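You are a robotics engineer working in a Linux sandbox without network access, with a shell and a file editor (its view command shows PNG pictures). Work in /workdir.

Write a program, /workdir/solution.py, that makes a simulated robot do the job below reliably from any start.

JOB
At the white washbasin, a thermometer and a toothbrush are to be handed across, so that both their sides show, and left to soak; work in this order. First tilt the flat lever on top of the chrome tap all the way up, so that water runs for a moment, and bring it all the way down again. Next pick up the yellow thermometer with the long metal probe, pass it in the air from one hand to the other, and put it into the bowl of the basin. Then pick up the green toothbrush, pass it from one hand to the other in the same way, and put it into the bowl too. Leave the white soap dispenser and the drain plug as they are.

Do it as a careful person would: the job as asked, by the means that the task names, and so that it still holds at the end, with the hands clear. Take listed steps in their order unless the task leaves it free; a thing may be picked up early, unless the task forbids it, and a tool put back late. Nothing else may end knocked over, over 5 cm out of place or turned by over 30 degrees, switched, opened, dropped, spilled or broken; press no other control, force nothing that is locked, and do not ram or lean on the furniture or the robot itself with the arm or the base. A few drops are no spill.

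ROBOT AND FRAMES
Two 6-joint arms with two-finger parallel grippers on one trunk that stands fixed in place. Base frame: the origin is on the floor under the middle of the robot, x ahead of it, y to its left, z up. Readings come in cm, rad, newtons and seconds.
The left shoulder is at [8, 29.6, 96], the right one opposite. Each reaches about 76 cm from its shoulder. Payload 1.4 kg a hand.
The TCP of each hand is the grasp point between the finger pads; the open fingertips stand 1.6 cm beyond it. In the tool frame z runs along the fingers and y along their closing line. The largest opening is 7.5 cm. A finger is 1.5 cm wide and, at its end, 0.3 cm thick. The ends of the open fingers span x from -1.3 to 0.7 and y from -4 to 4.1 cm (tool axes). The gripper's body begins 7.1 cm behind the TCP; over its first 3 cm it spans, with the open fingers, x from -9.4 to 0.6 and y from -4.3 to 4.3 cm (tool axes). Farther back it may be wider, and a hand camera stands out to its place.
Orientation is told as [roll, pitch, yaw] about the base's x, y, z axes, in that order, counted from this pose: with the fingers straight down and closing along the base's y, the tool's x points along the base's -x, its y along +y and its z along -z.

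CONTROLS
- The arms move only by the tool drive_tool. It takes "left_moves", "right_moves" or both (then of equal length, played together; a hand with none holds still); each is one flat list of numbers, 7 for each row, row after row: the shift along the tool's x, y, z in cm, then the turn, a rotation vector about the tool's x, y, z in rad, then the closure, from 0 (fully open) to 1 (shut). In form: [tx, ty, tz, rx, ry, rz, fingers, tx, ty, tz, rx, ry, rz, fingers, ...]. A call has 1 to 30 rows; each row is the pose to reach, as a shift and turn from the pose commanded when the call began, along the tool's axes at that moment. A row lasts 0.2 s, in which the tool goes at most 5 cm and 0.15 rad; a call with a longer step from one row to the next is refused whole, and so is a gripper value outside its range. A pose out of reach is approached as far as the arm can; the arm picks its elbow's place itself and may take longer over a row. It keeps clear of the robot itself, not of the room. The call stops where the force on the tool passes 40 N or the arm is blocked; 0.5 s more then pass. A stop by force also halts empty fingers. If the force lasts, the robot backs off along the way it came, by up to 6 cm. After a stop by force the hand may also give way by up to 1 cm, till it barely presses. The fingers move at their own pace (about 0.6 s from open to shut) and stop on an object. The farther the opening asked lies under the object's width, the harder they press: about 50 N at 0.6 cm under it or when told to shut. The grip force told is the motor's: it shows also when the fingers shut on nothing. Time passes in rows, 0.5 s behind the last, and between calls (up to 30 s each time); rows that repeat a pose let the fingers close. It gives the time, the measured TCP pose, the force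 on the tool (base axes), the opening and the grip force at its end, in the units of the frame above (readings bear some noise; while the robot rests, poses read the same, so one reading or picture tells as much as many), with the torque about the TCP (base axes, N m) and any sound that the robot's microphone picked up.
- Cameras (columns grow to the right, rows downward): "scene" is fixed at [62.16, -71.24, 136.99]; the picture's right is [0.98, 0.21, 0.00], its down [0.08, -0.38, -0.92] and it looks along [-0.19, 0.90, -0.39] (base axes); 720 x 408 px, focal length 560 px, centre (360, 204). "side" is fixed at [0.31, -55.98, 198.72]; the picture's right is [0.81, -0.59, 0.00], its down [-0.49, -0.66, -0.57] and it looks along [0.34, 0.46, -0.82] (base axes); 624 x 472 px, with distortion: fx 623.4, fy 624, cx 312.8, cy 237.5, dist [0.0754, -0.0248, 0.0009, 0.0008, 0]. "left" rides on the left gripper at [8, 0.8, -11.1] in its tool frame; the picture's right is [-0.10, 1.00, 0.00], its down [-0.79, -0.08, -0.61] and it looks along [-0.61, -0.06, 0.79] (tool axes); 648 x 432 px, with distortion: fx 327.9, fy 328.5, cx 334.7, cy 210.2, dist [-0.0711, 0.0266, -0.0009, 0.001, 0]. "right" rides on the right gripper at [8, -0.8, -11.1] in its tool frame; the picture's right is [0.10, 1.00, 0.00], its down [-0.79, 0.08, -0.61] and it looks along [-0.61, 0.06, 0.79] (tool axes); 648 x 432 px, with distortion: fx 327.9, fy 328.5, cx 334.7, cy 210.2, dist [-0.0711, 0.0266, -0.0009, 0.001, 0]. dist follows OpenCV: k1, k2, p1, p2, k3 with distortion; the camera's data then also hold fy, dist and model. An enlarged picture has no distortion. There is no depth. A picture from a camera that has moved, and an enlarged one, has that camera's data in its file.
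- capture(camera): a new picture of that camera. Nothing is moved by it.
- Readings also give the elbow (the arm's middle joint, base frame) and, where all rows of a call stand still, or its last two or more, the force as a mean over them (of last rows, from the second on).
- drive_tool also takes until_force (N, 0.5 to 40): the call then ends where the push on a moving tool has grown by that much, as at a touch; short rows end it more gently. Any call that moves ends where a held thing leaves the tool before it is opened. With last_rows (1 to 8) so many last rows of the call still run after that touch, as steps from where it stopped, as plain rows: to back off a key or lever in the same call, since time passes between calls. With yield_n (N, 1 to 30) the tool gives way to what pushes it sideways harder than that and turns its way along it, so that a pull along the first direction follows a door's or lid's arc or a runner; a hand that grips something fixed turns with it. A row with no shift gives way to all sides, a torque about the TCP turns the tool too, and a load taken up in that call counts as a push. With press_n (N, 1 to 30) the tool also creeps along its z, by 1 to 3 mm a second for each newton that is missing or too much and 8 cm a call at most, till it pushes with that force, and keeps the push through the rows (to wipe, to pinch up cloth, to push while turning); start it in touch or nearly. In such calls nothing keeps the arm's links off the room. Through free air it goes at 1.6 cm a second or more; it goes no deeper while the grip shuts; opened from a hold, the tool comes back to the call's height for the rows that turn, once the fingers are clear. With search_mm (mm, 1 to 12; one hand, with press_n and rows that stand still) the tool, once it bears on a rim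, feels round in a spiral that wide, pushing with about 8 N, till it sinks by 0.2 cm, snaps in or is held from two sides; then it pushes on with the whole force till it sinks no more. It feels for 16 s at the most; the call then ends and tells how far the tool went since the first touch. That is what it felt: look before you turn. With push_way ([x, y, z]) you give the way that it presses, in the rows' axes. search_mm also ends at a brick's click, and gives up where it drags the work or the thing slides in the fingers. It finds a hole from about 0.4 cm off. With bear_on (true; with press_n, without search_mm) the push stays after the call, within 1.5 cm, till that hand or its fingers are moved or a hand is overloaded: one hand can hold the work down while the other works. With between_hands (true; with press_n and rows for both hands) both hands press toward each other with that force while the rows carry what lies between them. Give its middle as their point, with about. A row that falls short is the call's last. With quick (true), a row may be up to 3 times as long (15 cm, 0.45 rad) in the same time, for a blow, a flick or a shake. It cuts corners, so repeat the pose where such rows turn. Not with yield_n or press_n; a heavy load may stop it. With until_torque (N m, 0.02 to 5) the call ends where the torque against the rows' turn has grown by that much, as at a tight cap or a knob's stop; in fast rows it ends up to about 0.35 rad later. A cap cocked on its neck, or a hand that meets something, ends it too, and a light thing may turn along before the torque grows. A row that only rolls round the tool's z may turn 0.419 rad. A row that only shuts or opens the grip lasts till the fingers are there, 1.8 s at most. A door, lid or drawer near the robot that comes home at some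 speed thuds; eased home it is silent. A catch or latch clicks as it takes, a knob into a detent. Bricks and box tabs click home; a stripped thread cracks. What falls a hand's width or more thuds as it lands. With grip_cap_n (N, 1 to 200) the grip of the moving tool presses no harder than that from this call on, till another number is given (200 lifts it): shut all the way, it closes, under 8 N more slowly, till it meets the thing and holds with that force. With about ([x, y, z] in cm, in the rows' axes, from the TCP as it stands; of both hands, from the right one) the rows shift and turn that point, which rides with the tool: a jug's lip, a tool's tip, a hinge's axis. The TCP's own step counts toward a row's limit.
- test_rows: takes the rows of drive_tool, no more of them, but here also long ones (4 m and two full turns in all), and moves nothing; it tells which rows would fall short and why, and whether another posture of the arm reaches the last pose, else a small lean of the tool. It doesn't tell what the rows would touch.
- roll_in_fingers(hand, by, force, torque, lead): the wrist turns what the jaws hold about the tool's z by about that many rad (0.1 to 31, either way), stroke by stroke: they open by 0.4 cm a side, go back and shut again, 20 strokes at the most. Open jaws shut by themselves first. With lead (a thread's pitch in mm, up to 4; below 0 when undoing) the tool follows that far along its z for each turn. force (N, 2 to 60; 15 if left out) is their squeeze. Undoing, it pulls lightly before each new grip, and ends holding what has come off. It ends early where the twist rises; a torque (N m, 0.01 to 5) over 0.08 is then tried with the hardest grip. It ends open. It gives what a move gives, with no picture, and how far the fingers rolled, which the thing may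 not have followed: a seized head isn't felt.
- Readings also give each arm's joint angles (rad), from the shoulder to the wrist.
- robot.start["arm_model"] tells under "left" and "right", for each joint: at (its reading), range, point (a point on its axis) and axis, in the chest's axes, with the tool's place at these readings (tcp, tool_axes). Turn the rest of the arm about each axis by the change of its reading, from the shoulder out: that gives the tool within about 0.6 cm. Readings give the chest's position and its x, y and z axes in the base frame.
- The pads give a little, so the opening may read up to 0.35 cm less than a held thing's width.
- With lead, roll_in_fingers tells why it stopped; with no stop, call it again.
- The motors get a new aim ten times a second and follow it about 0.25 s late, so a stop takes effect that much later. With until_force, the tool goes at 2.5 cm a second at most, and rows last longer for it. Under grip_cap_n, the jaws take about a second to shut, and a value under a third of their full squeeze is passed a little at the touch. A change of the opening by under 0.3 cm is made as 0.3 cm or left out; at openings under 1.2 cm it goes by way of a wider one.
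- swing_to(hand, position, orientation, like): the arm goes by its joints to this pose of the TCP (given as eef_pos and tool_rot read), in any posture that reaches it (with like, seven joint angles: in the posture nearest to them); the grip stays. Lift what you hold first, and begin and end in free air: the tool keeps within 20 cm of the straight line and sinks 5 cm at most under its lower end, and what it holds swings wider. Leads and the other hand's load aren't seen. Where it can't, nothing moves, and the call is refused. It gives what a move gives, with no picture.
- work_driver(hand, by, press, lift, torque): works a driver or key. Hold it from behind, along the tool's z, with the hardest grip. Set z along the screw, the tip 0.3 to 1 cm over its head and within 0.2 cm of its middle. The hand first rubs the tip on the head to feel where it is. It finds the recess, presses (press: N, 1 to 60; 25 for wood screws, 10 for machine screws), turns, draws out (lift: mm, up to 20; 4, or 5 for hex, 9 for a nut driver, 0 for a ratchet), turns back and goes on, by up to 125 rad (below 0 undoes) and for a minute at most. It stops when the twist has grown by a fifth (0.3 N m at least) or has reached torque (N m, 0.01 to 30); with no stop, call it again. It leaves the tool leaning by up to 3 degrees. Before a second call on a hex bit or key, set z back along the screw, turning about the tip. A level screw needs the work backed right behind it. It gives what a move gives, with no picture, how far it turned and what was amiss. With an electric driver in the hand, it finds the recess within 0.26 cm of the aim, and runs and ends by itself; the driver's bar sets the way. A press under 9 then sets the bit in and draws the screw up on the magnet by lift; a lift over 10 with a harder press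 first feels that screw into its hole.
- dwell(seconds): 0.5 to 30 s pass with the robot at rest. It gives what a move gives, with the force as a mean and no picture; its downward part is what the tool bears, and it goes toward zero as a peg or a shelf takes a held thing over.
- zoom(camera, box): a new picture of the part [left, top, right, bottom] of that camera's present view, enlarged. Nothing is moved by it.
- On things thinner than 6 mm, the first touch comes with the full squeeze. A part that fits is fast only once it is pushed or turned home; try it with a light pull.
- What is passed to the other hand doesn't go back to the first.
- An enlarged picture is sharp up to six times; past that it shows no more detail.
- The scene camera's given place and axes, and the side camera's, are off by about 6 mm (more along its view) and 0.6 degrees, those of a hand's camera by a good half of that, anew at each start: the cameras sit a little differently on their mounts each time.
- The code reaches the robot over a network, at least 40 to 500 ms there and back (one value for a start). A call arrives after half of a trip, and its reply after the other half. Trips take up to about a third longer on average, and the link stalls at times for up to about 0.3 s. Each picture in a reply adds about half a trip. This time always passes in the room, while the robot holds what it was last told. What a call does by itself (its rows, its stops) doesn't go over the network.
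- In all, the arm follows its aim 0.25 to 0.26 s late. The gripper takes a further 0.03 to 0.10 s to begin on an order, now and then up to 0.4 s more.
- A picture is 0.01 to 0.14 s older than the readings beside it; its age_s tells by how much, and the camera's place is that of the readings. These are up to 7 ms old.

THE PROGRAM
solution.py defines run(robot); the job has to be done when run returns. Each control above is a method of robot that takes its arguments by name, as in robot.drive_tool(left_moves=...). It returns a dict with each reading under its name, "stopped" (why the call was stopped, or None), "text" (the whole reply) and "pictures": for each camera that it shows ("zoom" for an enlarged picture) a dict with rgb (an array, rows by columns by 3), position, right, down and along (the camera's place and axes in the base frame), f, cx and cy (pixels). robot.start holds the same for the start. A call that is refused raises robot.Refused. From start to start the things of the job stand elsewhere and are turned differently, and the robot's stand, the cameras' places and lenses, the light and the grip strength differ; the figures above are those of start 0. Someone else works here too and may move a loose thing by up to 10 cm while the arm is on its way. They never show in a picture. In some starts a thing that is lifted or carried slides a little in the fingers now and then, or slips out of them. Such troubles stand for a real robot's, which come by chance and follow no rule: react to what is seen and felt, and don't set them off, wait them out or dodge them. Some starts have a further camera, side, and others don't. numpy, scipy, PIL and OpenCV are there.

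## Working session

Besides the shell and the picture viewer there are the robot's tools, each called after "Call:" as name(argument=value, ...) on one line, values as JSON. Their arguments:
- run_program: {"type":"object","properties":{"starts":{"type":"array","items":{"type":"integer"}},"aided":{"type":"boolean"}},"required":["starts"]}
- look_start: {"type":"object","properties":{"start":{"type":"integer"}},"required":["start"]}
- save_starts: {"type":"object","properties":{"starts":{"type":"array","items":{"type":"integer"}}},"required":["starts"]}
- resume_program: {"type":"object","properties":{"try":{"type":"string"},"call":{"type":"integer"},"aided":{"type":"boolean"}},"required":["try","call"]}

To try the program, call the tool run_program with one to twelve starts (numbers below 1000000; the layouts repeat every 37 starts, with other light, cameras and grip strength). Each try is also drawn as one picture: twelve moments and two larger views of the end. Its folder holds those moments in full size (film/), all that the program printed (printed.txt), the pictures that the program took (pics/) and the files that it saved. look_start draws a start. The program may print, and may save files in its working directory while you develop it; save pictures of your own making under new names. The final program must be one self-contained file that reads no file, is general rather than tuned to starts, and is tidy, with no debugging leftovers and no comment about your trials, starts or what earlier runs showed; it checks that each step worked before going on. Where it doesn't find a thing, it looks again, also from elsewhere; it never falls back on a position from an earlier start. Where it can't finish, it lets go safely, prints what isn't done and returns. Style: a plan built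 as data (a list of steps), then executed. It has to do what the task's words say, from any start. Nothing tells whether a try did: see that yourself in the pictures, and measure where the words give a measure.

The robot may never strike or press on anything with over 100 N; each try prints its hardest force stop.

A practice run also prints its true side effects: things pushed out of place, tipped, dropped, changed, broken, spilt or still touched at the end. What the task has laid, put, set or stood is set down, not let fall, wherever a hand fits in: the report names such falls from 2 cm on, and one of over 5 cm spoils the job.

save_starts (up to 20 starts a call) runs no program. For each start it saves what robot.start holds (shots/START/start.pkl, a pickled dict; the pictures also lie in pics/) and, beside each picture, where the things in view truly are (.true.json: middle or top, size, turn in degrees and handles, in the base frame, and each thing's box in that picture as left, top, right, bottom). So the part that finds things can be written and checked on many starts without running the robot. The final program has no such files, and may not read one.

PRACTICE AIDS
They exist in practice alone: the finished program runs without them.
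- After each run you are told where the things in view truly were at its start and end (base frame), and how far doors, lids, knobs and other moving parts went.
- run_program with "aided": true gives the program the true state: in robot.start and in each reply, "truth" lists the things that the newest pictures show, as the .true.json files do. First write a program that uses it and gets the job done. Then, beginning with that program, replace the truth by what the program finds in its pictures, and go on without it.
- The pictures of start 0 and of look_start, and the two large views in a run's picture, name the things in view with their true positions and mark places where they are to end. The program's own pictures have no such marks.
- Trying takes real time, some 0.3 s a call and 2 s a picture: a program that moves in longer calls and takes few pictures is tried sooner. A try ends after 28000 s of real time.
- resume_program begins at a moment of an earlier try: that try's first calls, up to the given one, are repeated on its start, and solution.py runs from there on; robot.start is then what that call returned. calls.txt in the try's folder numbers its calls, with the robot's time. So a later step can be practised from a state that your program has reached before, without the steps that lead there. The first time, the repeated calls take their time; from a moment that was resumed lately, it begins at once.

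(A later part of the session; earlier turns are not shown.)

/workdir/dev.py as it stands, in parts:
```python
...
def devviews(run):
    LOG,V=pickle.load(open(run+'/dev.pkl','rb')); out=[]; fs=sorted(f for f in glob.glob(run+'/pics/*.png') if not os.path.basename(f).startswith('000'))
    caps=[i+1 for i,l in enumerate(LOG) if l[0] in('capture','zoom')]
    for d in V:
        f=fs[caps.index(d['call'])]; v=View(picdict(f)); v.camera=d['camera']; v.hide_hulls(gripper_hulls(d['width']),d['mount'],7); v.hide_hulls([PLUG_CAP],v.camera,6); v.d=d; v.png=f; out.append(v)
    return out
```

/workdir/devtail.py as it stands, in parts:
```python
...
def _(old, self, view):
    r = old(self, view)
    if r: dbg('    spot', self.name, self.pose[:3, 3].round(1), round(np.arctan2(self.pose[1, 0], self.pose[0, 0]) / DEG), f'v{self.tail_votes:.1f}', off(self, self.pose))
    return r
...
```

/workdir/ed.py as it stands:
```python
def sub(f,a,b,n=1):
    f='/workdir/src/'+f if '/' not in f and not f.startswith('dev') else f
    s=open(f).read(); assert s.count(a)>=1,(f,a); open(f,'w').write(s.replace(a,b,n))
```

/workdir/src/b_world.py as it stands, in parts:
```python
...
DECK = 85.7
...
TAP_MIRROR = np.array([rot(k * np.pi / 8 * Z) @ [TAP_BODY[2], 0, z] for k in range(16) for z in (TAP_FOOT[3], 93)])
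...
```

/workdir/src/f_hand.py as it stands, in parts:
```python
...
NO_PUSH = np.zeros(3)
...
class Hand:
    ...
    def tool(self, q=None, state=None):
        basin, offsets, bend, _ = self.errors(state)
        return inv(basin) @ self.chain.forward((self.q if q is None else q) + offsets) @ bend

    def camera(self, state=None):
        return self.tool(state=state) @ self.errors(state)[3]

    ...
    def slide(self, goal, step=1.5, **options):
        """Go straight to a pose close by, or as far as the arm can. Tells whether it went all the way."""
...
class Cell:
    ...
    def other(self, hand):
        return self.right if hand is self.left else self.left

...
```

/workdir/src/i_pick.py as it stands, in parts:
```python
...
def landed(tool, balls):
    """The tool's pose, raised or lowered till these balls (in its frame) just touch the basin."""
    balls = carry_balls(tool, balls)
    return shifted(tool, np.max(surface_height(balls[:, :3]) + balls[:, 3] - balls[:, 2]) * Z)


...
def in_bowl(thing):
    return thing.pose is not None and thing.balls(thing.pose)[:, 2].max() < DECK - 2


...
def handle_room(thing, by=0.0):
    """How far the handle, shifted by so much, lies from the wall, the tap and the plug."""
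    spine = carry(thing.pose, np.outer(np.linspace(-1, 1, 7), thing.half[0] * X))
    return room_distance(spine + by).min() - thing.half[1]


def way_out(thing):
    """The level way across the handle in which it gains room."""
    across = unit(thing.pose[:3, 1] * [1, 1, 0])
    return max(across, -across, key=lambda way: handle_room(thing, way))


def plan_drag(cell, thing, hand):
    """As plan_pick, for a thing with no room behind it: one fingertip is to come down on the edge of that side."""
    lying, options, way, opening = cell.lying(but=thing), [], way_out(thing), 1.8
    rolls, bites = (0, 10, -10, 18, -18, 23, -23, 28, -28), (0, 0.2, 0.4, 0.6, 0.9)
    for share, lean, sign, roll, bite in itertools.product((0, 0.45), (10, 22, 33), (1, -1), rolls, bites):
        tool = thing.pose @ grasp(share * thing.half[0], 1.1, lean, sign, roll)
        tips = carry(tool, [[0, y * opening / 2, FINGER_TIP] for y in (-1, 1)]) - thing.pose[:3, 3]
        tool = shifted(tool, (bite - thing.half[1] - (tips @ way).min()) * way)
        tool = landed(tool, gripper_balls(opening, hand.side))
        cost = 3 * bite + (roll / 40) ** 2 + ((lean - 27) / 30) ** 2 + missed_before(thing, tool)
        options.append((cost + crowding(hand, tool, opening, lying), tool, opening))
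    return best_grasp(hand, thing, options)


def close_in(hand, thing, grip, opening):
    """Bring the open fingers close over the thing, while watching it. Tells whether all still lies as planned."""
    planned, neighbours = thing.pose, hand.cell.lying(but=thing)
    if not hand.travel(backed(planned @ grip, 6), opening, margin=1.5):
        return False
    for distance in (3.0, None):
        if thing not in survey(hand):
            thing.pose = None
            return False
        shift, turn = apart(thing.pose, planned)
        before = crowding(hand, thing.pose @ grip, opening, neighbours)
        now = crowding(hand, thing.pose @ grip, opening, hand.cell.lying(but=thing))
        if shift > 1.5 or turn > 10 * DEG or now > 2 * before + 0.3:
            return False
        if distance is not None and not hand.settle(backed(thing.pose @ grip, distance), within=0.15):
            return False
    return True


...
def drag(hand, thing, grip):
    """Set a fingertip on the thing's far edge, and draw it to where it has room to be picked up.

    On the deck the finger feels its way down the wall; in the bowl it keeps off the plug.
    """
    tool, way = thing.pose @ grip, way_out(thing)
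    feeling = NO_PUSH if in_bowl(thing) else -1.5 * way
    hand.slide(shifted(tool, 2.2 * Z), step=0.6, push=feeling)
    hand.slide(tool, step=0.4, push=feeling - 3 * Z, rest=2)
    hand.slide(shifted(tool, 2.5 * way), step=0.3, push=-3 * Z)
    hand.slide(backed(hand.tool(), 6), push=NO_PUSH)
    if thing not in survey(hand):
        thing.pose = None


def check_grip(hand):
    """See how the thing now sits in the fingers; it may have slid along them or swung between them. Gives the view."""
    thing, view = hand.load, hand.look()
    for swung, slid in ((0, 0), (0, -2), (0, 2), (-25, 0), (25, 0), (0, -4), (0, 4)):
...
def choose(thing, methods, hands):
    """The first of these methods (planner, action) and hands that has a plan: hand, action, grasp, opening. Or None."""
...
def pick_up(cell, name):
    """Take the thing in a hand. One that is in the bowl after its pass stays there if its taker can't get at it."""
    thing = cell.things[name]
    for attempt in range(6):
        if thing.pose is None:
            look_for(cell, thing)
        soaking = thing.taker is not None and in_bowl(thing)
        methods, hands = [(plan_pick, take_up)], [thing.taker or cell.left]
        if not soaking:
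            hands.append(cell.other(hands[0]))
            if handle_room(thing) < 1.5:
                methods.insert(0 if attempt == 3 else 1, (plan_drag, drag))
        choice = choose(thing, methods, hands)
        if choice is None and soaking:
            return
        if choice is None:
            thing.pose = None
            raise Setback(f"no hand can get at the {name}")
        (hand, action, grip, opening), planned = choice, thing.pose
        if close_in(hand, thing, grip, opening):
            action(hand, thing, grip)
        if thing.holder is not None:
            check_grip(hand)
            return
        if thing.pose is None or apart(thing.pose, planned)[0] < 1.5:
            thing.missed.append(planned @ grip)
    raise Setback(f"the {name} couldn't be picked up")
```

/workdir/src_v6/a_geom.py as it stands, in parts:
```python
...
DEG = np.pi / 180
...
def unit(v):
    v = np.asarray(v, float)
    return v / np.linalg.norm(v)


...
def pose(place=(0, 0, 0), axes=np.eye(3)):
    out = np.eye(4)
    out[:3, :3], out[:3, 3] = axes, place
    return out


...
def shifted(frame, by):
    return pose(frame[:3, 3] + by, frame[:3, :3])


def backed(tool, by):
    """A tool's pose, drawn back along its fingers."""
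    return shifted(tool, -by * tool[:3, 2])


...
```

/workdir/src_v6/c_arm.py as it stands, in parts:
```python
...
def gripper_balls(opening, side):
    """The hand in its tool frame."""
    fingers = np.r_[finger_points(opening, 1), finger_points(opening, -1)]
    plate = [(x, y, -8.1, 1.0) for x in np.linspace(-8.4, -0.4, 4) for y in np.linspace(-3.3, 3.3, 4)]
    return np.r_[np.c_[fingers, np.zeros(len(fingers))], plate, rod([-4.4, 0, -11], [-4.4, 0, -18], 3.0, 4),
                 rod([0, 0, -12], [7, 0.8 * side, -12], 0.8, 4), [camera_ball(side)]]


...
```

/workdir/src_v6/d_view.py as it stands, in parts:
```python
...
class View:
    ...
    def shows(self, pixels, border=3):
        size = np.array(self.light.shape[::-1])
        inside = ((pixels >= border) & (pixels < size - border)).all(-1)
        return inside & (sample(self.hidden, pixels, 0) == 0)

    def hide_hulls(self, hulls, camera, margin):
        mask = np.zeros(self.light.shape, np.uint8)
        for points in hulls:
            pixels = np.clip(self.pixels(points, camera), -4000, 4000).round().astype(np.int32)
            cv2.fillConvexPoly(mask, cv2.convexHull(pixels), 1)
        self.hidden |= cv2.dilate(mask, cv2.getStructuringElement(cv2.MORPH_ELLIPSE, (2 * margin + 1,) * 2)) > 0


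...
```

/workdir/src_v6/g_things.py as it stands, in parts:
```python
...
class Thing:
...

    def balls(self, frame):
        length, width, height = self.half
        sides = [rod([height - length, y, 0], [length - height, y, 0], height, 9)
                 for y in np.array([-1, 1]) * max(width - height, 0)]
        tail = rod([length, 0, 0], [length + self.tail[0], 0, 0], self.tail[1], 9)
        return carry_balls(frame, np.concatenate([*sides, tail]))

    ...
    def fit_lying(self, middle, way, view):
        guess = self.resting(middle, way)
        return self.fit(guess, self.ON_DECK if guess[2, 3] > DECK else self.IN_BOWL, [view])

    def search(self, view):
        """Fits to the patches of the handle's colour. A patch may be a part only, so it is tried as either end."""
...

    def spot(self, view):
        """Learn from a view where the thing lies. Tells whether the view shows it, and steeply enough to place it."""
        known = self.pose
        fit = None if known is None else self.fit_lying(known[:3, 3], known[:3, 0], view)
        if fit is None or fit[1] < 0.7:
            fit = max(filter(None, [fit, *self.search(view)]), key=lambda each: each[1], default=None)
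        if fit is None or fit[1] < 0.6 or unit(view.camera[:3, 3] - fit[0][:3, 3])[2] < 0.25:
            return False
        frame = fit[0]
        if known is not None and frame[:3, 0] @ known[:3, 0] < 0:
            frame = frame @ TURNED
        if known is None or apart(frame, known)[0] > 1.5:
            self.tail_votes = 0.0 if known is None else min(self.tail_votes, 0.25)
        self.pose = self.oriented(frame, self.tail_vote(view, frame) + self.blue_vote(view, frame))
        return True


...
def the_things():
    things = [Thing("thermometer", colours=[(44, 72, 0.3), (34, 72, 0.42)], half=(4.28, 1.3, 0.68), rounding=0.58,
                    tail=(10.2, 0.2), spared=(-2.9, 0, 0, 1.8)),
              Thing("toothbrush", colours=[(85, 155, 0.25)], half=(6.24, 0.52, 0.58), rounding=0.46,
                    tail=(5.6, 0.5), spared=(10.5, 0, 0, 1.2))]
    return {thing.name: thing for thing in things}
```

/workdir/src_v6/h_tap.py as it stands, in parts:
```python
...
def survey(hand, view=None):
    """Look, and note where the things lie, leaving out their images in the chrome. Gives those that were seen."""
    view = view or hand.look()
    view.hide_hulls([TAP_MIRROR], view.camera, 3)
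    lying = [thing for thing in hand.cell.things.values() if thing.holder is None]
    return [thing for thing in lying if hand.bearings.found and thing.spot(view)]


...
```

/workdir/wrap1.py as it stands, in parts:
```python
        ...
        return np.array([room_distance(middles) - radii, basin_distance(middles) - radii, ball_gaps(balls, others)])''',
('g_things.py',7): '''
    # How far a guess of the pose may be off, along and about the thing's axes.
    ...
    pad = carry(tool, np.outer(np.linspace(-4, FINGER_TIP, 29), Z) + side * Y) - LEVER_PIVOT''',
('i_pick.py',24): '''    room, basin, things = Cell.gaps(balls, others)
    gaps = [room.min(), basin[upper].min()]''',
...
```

```bash
cd /workdir && rm -rf src_v7 && cp -r src src_v7 && python3 - <<'E'
from ed import sub
sub('g_things.py', '''    def balls(self, frame):
        length, width, height = self.half
''', '''    @property
    def on_edge(self):
        return self.half[2] > 1.5 * self.half[1]

    def balls(self, frame):
        length, width, height = self.half
''')
sub('g_things.py', '''    def spot(self, view):
        """Learn from a view where the thing lies. Tells whether the view shows it, and steeply enough to place it."""
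        known = self.pose
        fit = None if known is None else self.fit_lying(known[:3, 3], known[:3, 0], view)
        if fit is None or fit[1] < 0.7:
            fit = max(filter(None, [fit, *self.search(view)]), key=lambda each: each[1], default=None)
        if fit is None or fit[1] < 0.6 or unit(view.camera[:3, 3] - fit[0][:3, 3])[2] < 0.25:
            return False
        frame = fit[0]
''', '''    def best_fit(self, view):
        """The lying pose that a view bears out best, and how well; 0 if it shows none steeply enough to place it."""
        fit = None if self.pose is None else self.fit_lying(self.pose[:3, 3], self.pose[:3, 0], view)
        if fit is None or fit[1] < 0.7:
            fit = max(filter(None, [fit, *self.search(view)]), key=lambda each: each[1], default=None)
        return fit if fit is not None and unit(view.camera[:3, 3] - fit[0][:3, 3])[2] > 0.25 else (None, 0.0)

    def spot(self, view):
        """Learn from a view where the thing lies, and whether a flat one stands on its edge. Tells whether it shows."""
        known, half = self.pose, self.half
        frame, merit = self.best_fit(view)
        if merit < 0.9 and np.ptp(half[1:]) > 0.3:
            self.half = half[[0, 2, 1]]
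            tipped, tipped_merit = self.best_fit(view)
            if tipped_merit > max(0.8, merit + 0.1) and abs(tipped[2, 1]) < 0.35:
                frame, merit, half = tipped, tipped_merit, self.half
            self.half = half
        if merit < 0.6:
            return False
''')
sub('i_pick.py', '''    """As plan_pick, for a thing with no room behind it: one fingertip is to come down on the edge of that side."""
    lying, options, way, opening = cell.lying(but=thing), [], way_out(thing), 1.8
    rolls, bites = (0, 10, -10, 18, -18, 23, -23, 28, -28), (0, 0.2, 0.4, 0.6, 0.9)
    for share, lean, sign, roll, bite in itertools.product((0, 0.45), (10, 22, 33), (1, -1), rolls, bites):
''', '''    """As plan_pick, for a thing with no room behind it: one fingertip is to come down on the edge of that side.

    A thing on its edge is to be toppled instead, by the shut fingers just under its top.
    """
    lying, options, way = cell.lying(but=thing), [], way_out(thing)
    opening, height, shares = (0.0, 1.7, (-0.7, 0, 0.7)) if thing.on_edge else (1.8, 0.0, (0, 0.45))
    rolls, bites = (0, 10, -10, 18, -18, 23, -23, 28, -28), (0, 0.2, 0.4, 0.6, 0.9)
    for share, lean, sign, roll, bite in itertools.product(shares, (10, 22, 33), (1, -1), rolls, bites):
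''')
sub('i_pick.py', '''        tool = landed(tool, gripper_balls(opening, hand.side))
        cost = 3 * bite''', '''        tool = shifted(landed(tool, gripper_balls(opening, hand.side)), height * Z)
        cost = 3 * bite''')
sub('i_pick.py', '''    planned, neighbours = thing.pose, hand.cell.lying(but=thing)
''', '''    planned, on_edge, neighbours = thing.pose, thing.on_edge, hand.cell.lying(but=thing)
''')
sub('i_pick.py', '''        if shift > 1.5 or turn > 10 * DEG or now > 2 * before + 0.3:''', '''        if shift > 1.5 or turn > 10 * DEG or now > 2 * before + 0.3 or thing.on_edge != on_edge:''')
sub('i_pick.py', '''    feeling = NO_PUSH if in_bowl(thing) else -1.5 * way
    hand.slide(shifted(tool, 2.2 * Z), step=0.6, push=feeling)
    hand.slide(tool, step=0.4, push=feeling - 3 * Z, rest=2)
    hand.slide(shifted(tool, 2.5 * way), step=0.3, push=-3 * Z)
''', '''    feeling = NO_PUSH if in_bowl(thing) or thing.on_edge else -1.5 * way
    bearing = NO_PUSH if thing.on_edge else -3 * Z
    hand.slide(shifted(tool, 2.2 * Z), step=0.6, push=feeling)
    hand.slide(tool, step=0.4, push=feeling + bearing, rest=2)
    hand.slide(shifted(tool, 2.5 * way), step=0.3, push=bearing)
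''')
sub('i_pick.py', '''        methods, hands = [(plan_pick, take_up)], [thing.taker or cell.left]
        if not soaking:
            hands.append(cell.other(hands[0]))
            if handle_room(thing) < 1.5:
                methods.insert(0 if attempt == 3 else 1, (plan_drag, drag))
        choice = choose(thing, methods, hands)
        if choice is None and soaking:
            return
''', '''        methods, hands = [] if thing.on_edge else [(plan_pick, take_up)], [thing.taker or cell.left]
        if thing.on_edge or (handle_room(thing) < 1.5 and not soaking):
            methods.insert(0 if attempt == 3 else 1, (plan_drag, drag))
        choice = choose(thing, methods, hands if soaking else hands + [cell.other(hands[0])])
        if soaking and (choice is None or attempt == 5):
            return
''')
E
grep -n "def gripper_balls" -A22 src/c_arm.py; cat > t63.py <<'E'
"""t63 RUNS: replay spot on the views in which the thermometer lies; report wrong flat/edge verdicts"""
from dev import *
import sys
n=bad=0
for run in sys.argv[1:]:
    if not os.path.exists(run+'/dev.pkl'): continue
    th=the_things()['thermometer']; out=[]
    for v in devviews(run):
        d=v.d; T=d['truth']; t=T.get('bath thermometer')
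        if d['things']['thermometer'][1] is not None or d['call']<3: continue
        v.hide_hulls([TAP_MIRROR],v.camera,3); th.pose=d['things']['thermometer'][0]
        r=th.spot(v); n+=r
        if r and th.on_edge: out.append(f"{d['call']}{d['hand'][0]} edge z{th.pose[2,3]:.0f} t{t and t['tilt']}")
        elif r and t and 50<t['tilt']<130: out.append(f"{d['call']}{d['hand'][0]} flat t{t['tilt']}")
    if out: print(run[5:],'; '.join(out),flush=True)
print(n,'spots')
E
ls runs | sed 's/_start.*//' | uniq -c | tr '\n' ' '
```

```text
36:def gripper_balls(opening, side):
37-    """The hand in its tool frame."""
38-    fingers = np.r_[finger_points(opening, 1), finger_points(opening, -1)]
39-    plate = [(x, y, -8.1, 1.0) for x in np.linspace(-8.4, -0.4, 4) for y in np.linspace(-3.3, 3.3, 4)]
40-    return np.r_[np.c_[fingers, np.zeros(len(fingers))], plate, rod([-4.4, 0, -11], [-4.4, 0, -18], 3.0, 4),
41-                 rod([0, 0, -12], [7, 0.8 * side, -12], 0.8, 4), [camera_ball(side)]]
42-
43-
44-class Chain:
45-    """The six joints of one arm, in the base frame."""
46-    USED = [0, 1, 3, 4, 5, 6]
47-    HUB = [-4.4, 0, -16.6]  # where the last two axes meet, in the tool's frame
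48-
49-    def __init__(self, model, chest):
50-        self.home = np.array(model["at"])[self.USED]
51-        self.low, self.high = np.array(model["range"])[self.USED].T
52-        self.points = carry(chest, np.array(model["point"])[self.USED])
53-        self.axes = np.array([chest[:3, :3] @ unit(model["axis"][i]) for i in self.USED])
54-        self.tool = chest @ pose(model["tcp"], axes_from(model["tool_axes"][2], model["tool_axes"][0]))
55-        shoulder, elbow, wrist = self.points[1:4]
56-        bent = abs(angle_about(self.axes[2], elbow - shoulder, wrist - elbow))
57-        self.low[2] = self.home[2] - bent  # the elbow goes no farther than straight
58-        outward = unit(np.cross(wrist - elbow, self.axes[2]))
      1 003       1 004       6 005       2 006       2 007       2 008       2 009       3 010      12 011      10 012      10 013      12 014       3 015       5 016      12 017      12 018       8 019      12 020      12 021       1 022      12 023       4 024       4 025       8 026 
```

```bash
cd /workdir && (timeout 560 python3 t63.py runs/026_* runs/020_* runs/019_* > o1.txt 2>&1 &) ; timeout 560 python3 t63.py runs/023_* runs/021_* runs/025_* > o2.txt 2>&1; sleep 10; cat o1.txt o2.txt
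```

```text
026_start214 27l flat t96; 29l edge z77 t96; 31l edge z77 t96; 37l edge z77 t96; 39l edge z77 t96; 45l edge z77 t96; 47l edge z77 t96; 53l edge z77 t96; 55l edge z77 t96; 57l edge z77 t96; 60l edge z77 t96; 66l edge z77 t96; 68l edge z77 t96; 70l edge z77 t96; 74r edge z77 t96; 78l edge z77 t96; 84l edge z77 t96; 86l edge z77 t96; 89l edge z77 t96; 93l edge z77 t96; 99l edge z77 t96; 101l edge z77 t96; 105r edge z77 t96; 109l edge z77 t96; 111l edge z77 t96; 114l edge z77 t96; 118l edge z77 t96; 122r edge z77 t96; 124l edge z77 t96
026_start280 29l flat t92; 31l edge z77 t92; 37l edge z77 t92; 39l edge z77 t92; 41l edge z77 t92; 43l edge z77 t92; 49l edge z77 t92; 51l edge z77 t92; 57l edge z77 t92; 59l edge z77 t92; 63r edge z77 t92; 67l edge z77 t92; 73l edge z77 t92; 75l edge z77 t92; 81l edge z77 t92; 83l edge z77 t92; 87l edge z77 t92; 93l edge z77 t92; 95l edge z78 t92; 97l edge z77 t92; 99l edge z77 t92; 105l edge z77 t92; 107l edge z77 t92; 109l edge z78 t92; 113l edge z77 t92; 115l edge z77 t92; 117l edge z78 t92; 123l edge z77 t92; 125l edge z78 t92; 129l edge z78 t92; 132l edge z78 t92; 134l edge z77 t92
026_start281 27r flat t96; 29l flat t96; 33r flat t96; 35l edge z77 t96; 39r edge z77 t96; 43l edge z78 t96; 47r edge z77 t96; 49l edge z77 t96; 53r edge z77 t96; 55l edge z77 t96; 57l edge z78 t96; 61r edge z77 t96; 63l edge z77 t96; 67r edge z77 t96; 69l edge z77 t96; 73r edge z77 t96; 75l edge z78 t96
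020_start230 29r flat t69; 31r edge z77 t69; 34r edge z77 t69; 36r edge z77 t69; 43r edge z77 t69; 46r edge z77 t69; 48r edge z77 t69; 52l edge z77 t69; 54l edge z77 t69; 58r edge z77 t69; 60r edge z77 t69; 64r edge z78 t69; 68r edge z77 t69; 71l edge z77 t69
019_start216 57l flat t95; 59r edge z77 t95; 62r edge z77 t95; 64r edge z77 t95; 69l edge z77 t95; 71r edge z77 t95; 74r edge z77 t95; 76r edge z77 t95; 80l edge z77 t95; 83l edge z77 t95; 88l edge z77 t95; 90l edge z77 t95; 121r edge z77 t95; 125r edge z77 t95
019_start64 59r flat t95; 61r edge z77 t95; 65l edge z77 t95; 69l edge z77 t95; 74l edge z77 t95; 76l edge z78 t95; 78r edge z77 t95; 80r edge z77 t95
421 spots
021_start243 19l edge z87 tNone
021_start247 18l edge z87 tNone
422 spots
```

```bash
cd /workdir && python3 - <<'E'
from ed import sub
sub('g_things.py', '''    def balls(self, frame):
        length, width, height = self.half
''', '''    def tip(self):
        """Take the handle to have gone from its face onto its edge, or back: its width and height change places."""
        self.half = self.half[[0, 2, 1]]

    def balls(self, frame):
        length, width, height = self.half
''')
sub('g_things.py', '''        """Learn from a view where the thing lies, and whether a flat one stands on its edge. Tells whether it shows."""
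        known, half = self.pose, self.half
        frame, merit = self.best_fit(view)
        if merit < 0.9 and np.ptp(half[1:]) > 0.3:
            self.half = half[[0, 2, 1]]
            tipped, tipped_merit = self.best_fit(view)
            if tipped_merit > max(0.8, merit + 0.1) and abs(tipped[2, 1]) < 0.35:
                frame, merit, half = tipped, tipped_merit, self.half
            self.half = half
''', '''        """Learn from a view where the thing lies, and tell whether it shows. A flat one may have fallen on its edge."""
        known, (frame, merit) = self.pose, self.best_fit(view)
        if merit < 0.9 and np.ptp(self.half[1:]) > 0.3:
            self.tip()
            tipped, tipped_merit = self.best_fit(view)
            clearly = tipped_merit > max(0.8, merit + 0.1) and abs(tipped[2, 1]) < 0.35
            if clearly and (tipped[2, 3] < DECK or self.grip is not None):
                frame, merit = tipped, tipped_merit
            else:
                self.tip()
''')
sub('i_pick.py', '''    hand.slide(backed(hand.tool(), 6), push=NO_PUSH)
    if thing not in survey(hand):
        thing.pose = None


def check_grip''', '''    hand.slide(backed(hand.tool(), 6), push=NO_PUSH)
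    if thing.on_edge:
        thing.tip()
    if thing not in survey(hand):
        thing.pose = None


def check_grip''')
sub('../devtail.py', '''f'v{self.tail_votes:.1f}', off''', '''f'v{self.tail_votes:.1f}', 'EDGE' * int(self.on_edge), off''')
E
./build.sh devtail.py x6.py; cat ed.py
```

```text
def sub(f,a,b,n=1):
    f='/workdir/src/'+f if '/' not in f and not f.startswith('dev') else f
    s=open(f).read(); assert s.count(a)>=1,(f,a); open(f,'w').write(s.replace(a,b,n))Traceback (most recent call last):
  File "<stdin>", line 44, in <module>
  File "/workdir/ed.py", line 3, in sub
    s=open(f).read(); assert s.count(a)>=1,(f,a); open(f,'w').write(s.replace(a,b,n))
      ~~~~^^^
FileNotFoundError: [Errno 2] No such file or directory: '../devtail.py'
```

Call:
run_program(starts=[214,280,281,216,64,230], aided=true)

```text
start 214: the program ran to its end; ended at 480 s after 183 calls; force stops 0; side effects: none; picture: runs/027_start214/film.png
truly, at the start (base frame, cm): basin tap lever middle [65.4, 1.8, 100.6], turned to -0.0 degrees (shut 0.0, open 28.0); bath thermometer middle [55.2, 15.5, 86.3], turned 135.0 degrees; washbasin middle [55.2, -8.9, 79.8], turned 45.0 degrees; toothbrush middle [51.8, 11.1, 86.6], turned 135.0 degrees; toilet roll middle [38.9, 28.3, 67.7], turned 45.0 degrees; bath thermometer button middle [60.9, 9.8, 87.3], slid to -0.0 (shut 0.0, open 0.3); washstand upper drawer middle [46.8, -17.2, 67.9], slid to 0.0 (shut 0.0, open 26.0); pop-up plug middle [55.5, -11.0, 77.7], slid to 0.0 (shut 0.0, open 1.4); flush plate small button middle [31.8, 43.7, 103.8], slid to -0.0 (shut 0.0, open 0.3); flush plate large button middle [24.9, 50.5, 103.8], slid to -0.0 (shut 0.0, open 0.3); basin tap collar middle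 [66.6, 3.0, 98.9], turned to -0.0 degrees (shut -45.0, open 45.0)
truly, at the end (base frame, cm): basin tap lever middle [65.4, 1.8, 100.6], turned to -0.0 degrees (shut 0.0, open 28.0); bath thermometer middle [55.7, -3.9, 77.3], turned 123.0 degrees; washbasin middle [55.2, -8.9, 79.8], turned 45.0 degrees; toothbrush middle [51.8, 11.1, 86.6], turned 135.0 degrees; flush plate small button middle [31.8, 43.7, 103.8], slid to -0.0 (shut 0.0, open 0.3); toilet roll middle [38.9, 28.3, 67.7], turned 45.0 degrees; flush plate large button middle [24.9, 50.5, 103.8], slid to -0.0 (shut 0.0, open 0.3); pop-up plug middle [55.5, -11.0, 77.5], slid to 0.1 (shut 0.0, open 1.4); basin tap collar middle [66.6, 3.0, 98.9], turned to -0.0 degrees (shut -45.0, open 45.0); bath thermometer button middle [60.9, -10.1, 77.3], slid to -0.0 (shut 0.0, open 0.3); washstand upper drawer middle [46.8, -17.2, 67.9], slid to 0.0 (shut 0.0, open 26.0); white hand soap dispenser pump middle [84.9, -12.1, 102.7], slid to -0.0 (shut 0.0, open 1.4); hand soap dispenser middle [84.1, -11.7, 92.9], turned 45.0 degrees
truly, parts that move: basin tap lever turns from 0 (shut) to 28 (open) degrees: -0 at the start, -0 to -0 on the way, -0 at the end; bath thermometer button slides from 0 (shut) to 3 (open) mm: -0 at the start, -0 to -0 on the way, -0 at the end; washstand upper drawer slides from 0 (shut) to 260 (open) mm: 0 at the start, 0 to 0 on the way, 0 at the end; pop-up plug slides from 0 (shut) to 14 (open) mm: 0 at the start, 0 to 1 on the way, 1 at the end; flush plate small button slides from 0 (shut) to 3 (open) mm: -0 at the start, -0 to -0 on the way, -0 at the end; flush plate large button slides from 0 (shut) to 3 (open) mm: -0 at the start, -0 to -0 on the way, -0 at the end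; basin tap collar turns from -45 (shut) to 45 (open) degrees: -0 at the start, -0 to -0 on the way, -0 at the end; white hand soap dispenser pump slides from 0 (shut) to 14 (open) mm: -0 at the start, -0 to -0 on the way, -0 at the end
Not done: handing the thermometer across into the bowl, taking the hands away (no hand can get at the thermometer).

start 280: the program ran to its end; ended at 213 s after 95 calls; force stops 0; side effects: toothbrush green was dragged, not carried; picture: runs/027_start280/film.png
truly, at the start (base frame, cm): basin tap lever middle [68.9, -1.8, 100.6], turned to -0.0 degrees (shut 0.0, open 28.0); bath thermometer middle [60.9, 9.8, 86.3], turned 135.0 degrees; washbasin middle [58.8, -12.4, 79.8], turned 45.0 degrees; toothbrush middle [57.5, 5.4, 86.6], turned 135.0 degrees; toilet roll middle [42.4, 24.7, 67.7], turned 45.0 degrees; flush plate small button middle [35.3, 40.1, 103.8], slid to -0.0 (shut 0.0, open 0.3); washstand upper drawer middle [50.3, -20.8, 67.9], slid to 0.0 (shut 0.0, open 26.0); pop-up plug middle [59.0, -14.5, 77.7], slid to 0.0 (shut 0.0, open 1.4); flush plate large button middle [28.5, 47.0, 103.8], slid to -0.0 (shut 0.0, open 0.3); bath thermometer button middle [66.6, 4.1, 87.3], slid to -0.0 (shut 0.0, open 0.3); basin tap collar middle [70.1, -0.6, 98.9], turned to -0.0 degrees (shut -45.0, open 45.0)
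truly, at the end (base frame, cm): basin tap lever middle [68.9, -1.8, 100.6], turned to -0.0 degrees (shut 0.0, open 28.0); bath thermometer middle [52.8, -17.8, 76.5], turned 135.0 degrees; washbasin middle [58.8, -12.4, 79.8], turned 45.0 degrees; toothbrush middle [55.9, 11.1, 86.3], turned 135.0 degrees; flush plate small button middle [35.3, 40.1, 103.8], slid to -0.0 (shut 0.0, open 0.3); toilet roll middle [42.4, 24.7, 67.7], turned 45.0 degrees; bath thermometer button middle [58.5, -23.4, 77.7], slid to -0.0 (shut 0.0, open 0.3); flush plate large button middle [28.5, 47.0, 103.8], slid to -0.0 (shut 0.0, open 0.3); pop-up plug middle [59.0, -14.5, 77.6], slid to 0.02 (shut 0.0, open 1.4); basin tap collar middle [70.1, -0.6, 98.9], turned to -0.0 degrees (shut -45.0, open 45.0); washstand upper drawer middle [50.3, -20.8, 67.9], slid to 0.0 (shut 0.0, open 26.0); white hand soap dispenser pump middle [90.7, -18.4, 102.7], slid to -0.0 (shut 0.0, open 1.4)
truly, parts that move: basin tap lever turns from 0 (shut) to 28 (open) degrees: -0 at the start, -0 to -0 on the way, -0 at the end; flush plate small button slides from 0 (shut) to 3 (open) mm: -0 at the start, -0 to -0 on the way, -0 at the end; washstand upper drawer slides from 0 (shut) to 260 (open) mm: 0 at the start, 0 to 0 on the way, 0 at the end; pop-up plug slides from 0 (shut) to 14 (open) mm: 0 at the start, 0 to 0.3 on the way, 0.2 at the end; flush plate large button slides from 0 (shut) to 3 (open) mm: -0 at the start, -0 to -0 on the way, -0 at the end; bath thermometer button slides from 0 (shut) to 3 (open) mm: -0 at the start, -0 to 0.9 on the way, -0 at the end; basin tap collar turns from -45 (shut) to 45 (open) degrees: -0 at the start, -0 to -0 on the way, -0 at the end; white hand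 soap dispenser pump slides from 0 (shut) to 14 (open) mm: -0 at the start, -0 to -0 on the way, -0 at the end

start 281: the program ran to its end; ended at 148 s after 62 calls; force stops 0; side effects: none; picture: runs/027_start281/film.png
truly, at the start (base frame, cm): basin tap lever middle [68.9, -1.8, 100.6], turned to -0.0 degrees (shut 0.0, open 28.0); bath thermometer middle [60.1, 12.0, 86.3], turned -36.0 degrees; washbasin middle [58.8, -12.4, 79.8], turned 45.0 degrees; toothbrush middle [53.1, 11.0, 86.6], turned -44.0 degrees; bath thermometer button middle [53.6, 16.7, 87.3], slid to -0.0 (shut 0.0, open 0.3); toilet roll middle [42.4, 24.7, 67.7], turned 45.0 degrees; flush plate small button middle [35.3, 40.1, 103.8], slid to -0.0 (shut 0.0, open 0.3); washstand upper drawer middle [50.3, -20.8, 67.9], slid to 0.0 (shut 0.0, open 26.0); pop-up plug middle [59.0, -14.5, 77.7], slid to 0.0 (shut 0.0, open 1.4); flush plate large button middle [28.5, 47.0, 103.8], slid to -0.0 (shut 0.0, open 0.3); basin tap collar middle [70.1, -0.6, 98.9], turned to -0.0 degrees (shut -45.0, open 45.0)
truly, at the end (base frame, cm): basin tap lever middle [68.9, -1.8, 100.6], turned to -0.0 degrees (shut 0.0, open 28.0); bath thermometer middle [54.3, -19.6, 76.8], turned -30.0 degrees; washbasin middle [58.8, -12.4, 79.8], turned 45.0 degrees; toothbrush middle [54.4, 12.4, 86.3], turned -48.0 degrees; flush plate small button middle [35.3, 40.1, 103.8], slid to -0.0 (shut 0.0, open 0.3); toilet roll middle [42.4, 24.7, 67.7], turned 45.0 degrees; bath thermometer button middle [47.3, -15.7, 76.3], slid to -0.0 (shut 0.0, open 0.3); flush plate large button middle [28.5, 47.0, 103.8], slid to -0.0 (shut 0.0, open 0.3); pop-up plug middle [59.0, -14.5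, 77.7], slid to 0.0 (shut 0.0, open 1.4); basin tap collar middle [70.1, -0.6, 98.9], turned to -0.0 degrees (shut -45.0, open 45.0); washstand upper drawer middle [50.3, -20.8, 67.9], slid to 0.0 (shut 0.0, open 26.0); white hand soap dispenser pump middle [88.8, -16.1, 102.7], slid to -0.0 (shut 0.0, open 1.4)
truly, parts that move: basin tap lever turns from 0 (shut) to 28 (open) degrees: -0 at the start, -0 to -0 on the way, -0 at the end; bath thermometer button slides from 0 (shut) to 3 (open) mm: -0 at the start, -0 to 0.1 on the way, -0 at the end; flush plate small button slides from 0 (shut) to 3 (open) mm: -0 at the start, -0 to -0 on the way, -0 at the end; washstand upper drawer slides from 0 (shut) to 260 (open) mm: 0 at the start, 0 to 0 on the way, 0 at the end; pop-up plug slides from 0 (shut) to 14 (open) mm: 0 at the start, 0 to 0 on the way, 0 at the end; flush plate large button slides from 0 (shut) to 3 (open) mm: -0 at the start, -0 to -0 on the way, -0 at the end; basin tap collar turns from -45 (shut) to 45 (open) degrees: -0 at the start, -0 to -0 on the way, -0 at the end; white hand soap dispenser pump slides from 0 (shut) to 14 (open) mm: -0 at the start, -0 to -0 on the way, -0 at the end

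start 216: the program ran to its end; ended at 158 s after 64 calls; force stops 0; side effects: none; picture: runs/027_start216/film.png
truly, at the start (base frame, cm): basin tap lever middle [65.4, 1.8, 100.6], turned to -0.0 degrees (shut 0.0, open 28.0); bath thermometer middle [53.2, 16.5, 86.4], turned 141.0 degrees; washbasin middle [55.2, -8.9, 79.8], turned 45.0 degrees; toothbrush middle [52.1, 10.8, 86.6], turned 135.0 degrees; toilet roll middle [38.9, 28.3, 67.7], turned 45.0 degrees; bath thermometer button middle [59.5, 11.5, 87.3], slid to -0.0 (shut 0.0, open 0.3); washstand upper drawer middle [46.8, -17.2, 67.9], slid to 0.0 (shut 0.0, open 26.0); pop-up plug middle [55.5, -11.0, 77.7], slid to 0.0 (shut 0.0, open 1.4); flush plate small button middle [31.8, 43.7, 103.8], slid to -0.0 (shut 0.0, open 0.3); flush plate large button middle [24.9, 50.5, 103.8], slid to -0.0 (shut 0.0, open 0.3); basin tap collar middle [66.6, 3.0, 98.9], turned to -0.0 degrees (shut -45.0, open 45.0)
truly, at the end (base frame, cm): basin tap lever middle [65.4, 1.8, 100.6], turned to -0.0 degrees (shut 0.0, open 28.0); bath thermometer middle [48.7, -14.6, 76.8], turned 135.0 degrees; washbasin middle [55.2, -8.9, 79.8], turned 45.0 degrees; toothbrush middle [52.3, 10.4, 86.1], turned -156.0 degrees; flush plate small button middle [31.8, 43.7, 103.8], slid to -0.0 (shut 0.0, open 0.3); toilet roll middle [38.9, 28.3, 67.7], turned 45.0 degrees; flush plate large button middle [24.9, 50.5, 103.8], slid to -0.0 (shut 0.0, open 0.3); bath thermometer button middle [54.3, -20.4, 76.2], slid to -0.0 (shut 0.0, open 0.3); pop-up plug middle [55.5, -11.0, 77.7], slid to 0.0 (shut 0.0, open 1.4); basin tap collar middle [66.6, 3.0, 98.9], turned to -0.0 degrees (shut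 -45.0, open 45.0); washstand upper drawer middle [46.8, -17.2, 67.9], slid to 0.0 (shut 0.0, open 26.0); white hand soap dispenser pump middle [85.2, -12.5, 102.7], slid to -0.0 (shut 0.0, open 1.4); hand soap dispenser middle [84.4, -12.0, 92.9], turned 45.0 degrees
truly, parts that move: basin tap lever turns from 0 (shut) to 28 (open) degrees: -0 at the start, -0 to -0 on the way, -0 at the end; bath thermometer button slides from 0 (shut) to 3 (open) mm: -0 at the start, -0 to -0 on the way, -0 at the end; washstand upper drawer slides from 0 (shut) to 260 (open) mm: 0 at the start, 0 to 0 on the way, 0 at the end; pop-up plug slides from 0 (shut) to 14 (open) mm: 0 at the start, 0 to 0 on the way, 0 at the end; flush plate small button slides from 0 (shut) to 3 (open) mm: -0 at the start, -0 to -0 on the way, -0 at the end; flush plate large button slides from 0 (shut) to 3 (open) mm: -0 at the start, -0 to -0 on the way, -0 at the end; basin tap collar turns from -45 (shut) to 45 (open) degrees: -0 at the start, -0 to -0 on the way, -0 at the end; white hand soap dispenser pump slides from 0 (shut) to 14 (open) mm: -0 at the start, -0 to -0 on the way, -0 at the end

start 64: the program ran to its end; ended at 162 s after 67 calls; force stops 0; side effects: none; picture: runs/027_start64/film.png
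truly, at the start (base frame, cm): basin tap lever middle [68.9, -1.8, 100.6], turned to -0.0 degrees (shut 0.0, open 28.0); bath thermometer middle [59.6, 13.7, 86.3], turned -49.0 degrees; washbasin middle [58.8, -12.4, 79.8], turned 45.0 degrees; toothbrush middle [58.7, 5.3, 86.6], turned 143.0 degrees; bath thermometer button middle [54.4, 19.8, 87.2], slid to -0.0 (shut 0.0, open 0.3); toilet roll middle [42.4, 24.7, 67.7], turned 45.0 degrees; flush plate small button middle [35.3, 40.1, 103.8], slid to -0.0 (shut 0.0, open 0.3); washstand upper drawer middle [50.3, -20.8, 67.9], slid to 0.0 (shut 0.0, open 26.0); pop-up plug middle [59.0, -14.5, 77.7], slid to 0.0 (shut 0.0, open 1.4); flush plate large button middle [28.5, 47.0, 103.8], slid to -0.0 (shut 0.0, open 0.3); basin tap collar middle [70.1, -0.6, 98.9], turned to -0.0 degrees (shut -45.0, open 45.0)
truly, at the end (base frame, cm): basin tap lever middle [68.9, -1.8, 100.6], turned to -0.0 degrees (shut 0.0, open 28.0); bath thermometer middle [54.3, -19.9, 76.6], turned -44.0 degrees; washbasin middle [58.8, -12.4, 79.8], turned 45.0 degrees; toothbrush middle [59.7, 9.3, 86.2], turned 143.0 degrees; flush plate small button middle [35.3, 40.1, 103.8], slid to -0.0 (shut 0.0, open 0.3); toilet roll middle [42.4, 24.7, 67.7], turned 45.0 degrees; bath thermometer button middle [48.6, -14.3, 77.7], slid to -0.0 (shut 0.0, open 0.3); flush plate large button middle [28.5, 47.0, 103.8], slid to -0.0 (shut 0.0, open 0.3); pop-up plug middle [59.0, -14.5, 77.7], slid to 0.0 (shut 0.0, open 1.4); basin tap collar middle [70.1, -0.6, 98.9], turned to -0.0 degrees (shut -45.0, open 45.0); washstand upper drawer middle [50.3, -20.8, 67.9], slid to 0.0 (shut 0.0, open 26.0)
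truly, parts that move: basin tap lever turns from 0 (shut) to 28 (open) degrees: -0 at the start, -0 to -0 on the way, -0 at the end; bath thermometer button slides from 0 (shut) to 3 (open) mm: -0 at the start, -0 to 0.5 on the way, -0 at the end; flush plate small button slides from 0 (shut) to 3 (open) mm: -0 at the start, -0 to -0 on the way, -0 at the end; washstand upper drawer slides from 0 (shut) to 260 (open) mm: 0 at the start, 0 to 0 on the way, 0 at the end; pop-up plug slides from 0 (shut) to 14 (open) mm: 0 at the start, 0 to 0 on the way, 0 at the end; flush plate large button slides from 0 (shut) to 3 (open) mm: -0 at the start, -0 to -0 on the way, -0 at the end; basin tap collar turns from -45 (shut) to 45 (open) degrees: -0 at the start, -0 to -0 on the way, -0 at the end; white hand soap dispenser pump slides from 0 (shut) to 14 (open) mm: -0 at the start, -0 to -0 on the way, -0 at the end

start 230: the program ran to its end; ended at 157 s after 66 calls; force stops 0; side effects: none; picture: runs/027_start230/film.png
truly, at the start (base frame, cm): basin tap lever middle [68.9, -1.8, 100.6], turned to -0.0 degrees (shut 0.0, open 28.0); bath thermometer middle [58.5, 12.2, 86.3], turned 135.0 degrees; washbasin middle [58.8, -12.4, 79.8], turned 45.0 degrees; toothbrush middle [55.1, 7.8, 86.6], turned 135.0 degrees; toilet roll middle [42.4, 24.7, 67.7], turned 45.0 degrees; flush plate small button middle [35.3, 40.1, 103.8], slid to -0.0 (shut 0.0, open 0.3); washstand upper drawer middle [50.3, -20.8, 67.9], slid to 0.0 (shut 0.0, open 26.0); pop-up plug middle [59.0, -14.5, 77.7], slid to 0.0 (shut 0.0, open 1.4); bath thermometer button middle [64.2, 6.5, 87.3], slid to -0.0 (shut 0.0, open 0.3); flush plate large button middle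 [28.5, 47.0, 103.8], slid to -0.0 (shut 0.0, open 0.3); basin tap collar middle [70.1, -0.6, 98.9], turned to -0.0 degrees (shut -45.0, open 45.0)
truly, at the end (base frame, cm): basin tap lever middle [68.9, -1.8, 100.6], turned to -0.0 degrees (shut 0.0, open 28.0); bath thermometer middle [51.8, -15.1, 76.7], turned 119.0 degrees; washbasin middle [58.8, -12.4, 79.8], turned 45.0 degrees; toothbrush middle [55.1, 7.8, 86.6], turned 135.0 degrees; flush plate small button middle [35.3, 40.1, 103.8], slid to -0.0 (shut 0.0, open 0.3); toilet roll middle [42.4, 24.7, 67.7], turned 45.0 degrees; bath thermometer button middle [55.7, -22.2, 76.2], slid to -0.0 (shut 0.0, open 0.3); flush plate large button middle [28.5, 47.0, 103.8], slid to -0.0 (shut 0.0, open 0.3); pop-up plug middle [59.0, -14.5, 77.7], slid to 0.0 (shut 0.0, open 1.4); basin tap collar middle [70.1, -0.6, 98.9], turned to -0.0 degrees (shut -45.0, open 45.0); washstand upper drawer middle [50.3, -20.8, 67.9], slid to 0.0 (shut 0.0, open 26.0); white hand soap dispenser pump middle [88.2, -15.4, 102.7], slid to -0.0 (shut 0.0, open 1.4); hand soap dispenser middle [87.4, -15.0, 92.9], turned 45.0 degrees
truly, parts that move: basin tap lever turns from 0 (shut) to 28 (open) degrees: -0 at the start, -0 to -0 on the way, -0 at the end; flush plate small button slides from 0 (shut) to 3 (open) mm: -0 at the start, -0 to -0 on the way, -0 at the end; washstand upper drawer slides from 0 (shut) to 260 (open) mm: 0 at the start, 0 to 0 on the way, 0 at the end; pop-up plug slides from 0 (shut) to 14 (open) mm: 0 at the start, 0 to 0 on the way, 0 at the end; bath thermometer button slides from 0 (shut) to 3 (open) mm: -0 at the start, -0 to 1.1 on the way, -0 at the end; flush plate large button slides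 from 0 (shut) to 3 (open) mm: -0 at the start, -0 to -0 on the way, -0 at the end; basin tap collar turns from -45 (shut) to 45 (open) degrees: -0 at the start, -0 to -0 on the way, -0 at the end; white hand soap dispenser pump slides from 0 (shut) to 14 (open) mm: -0 at the start, -0 to -0 on the way, -0 at the end
```

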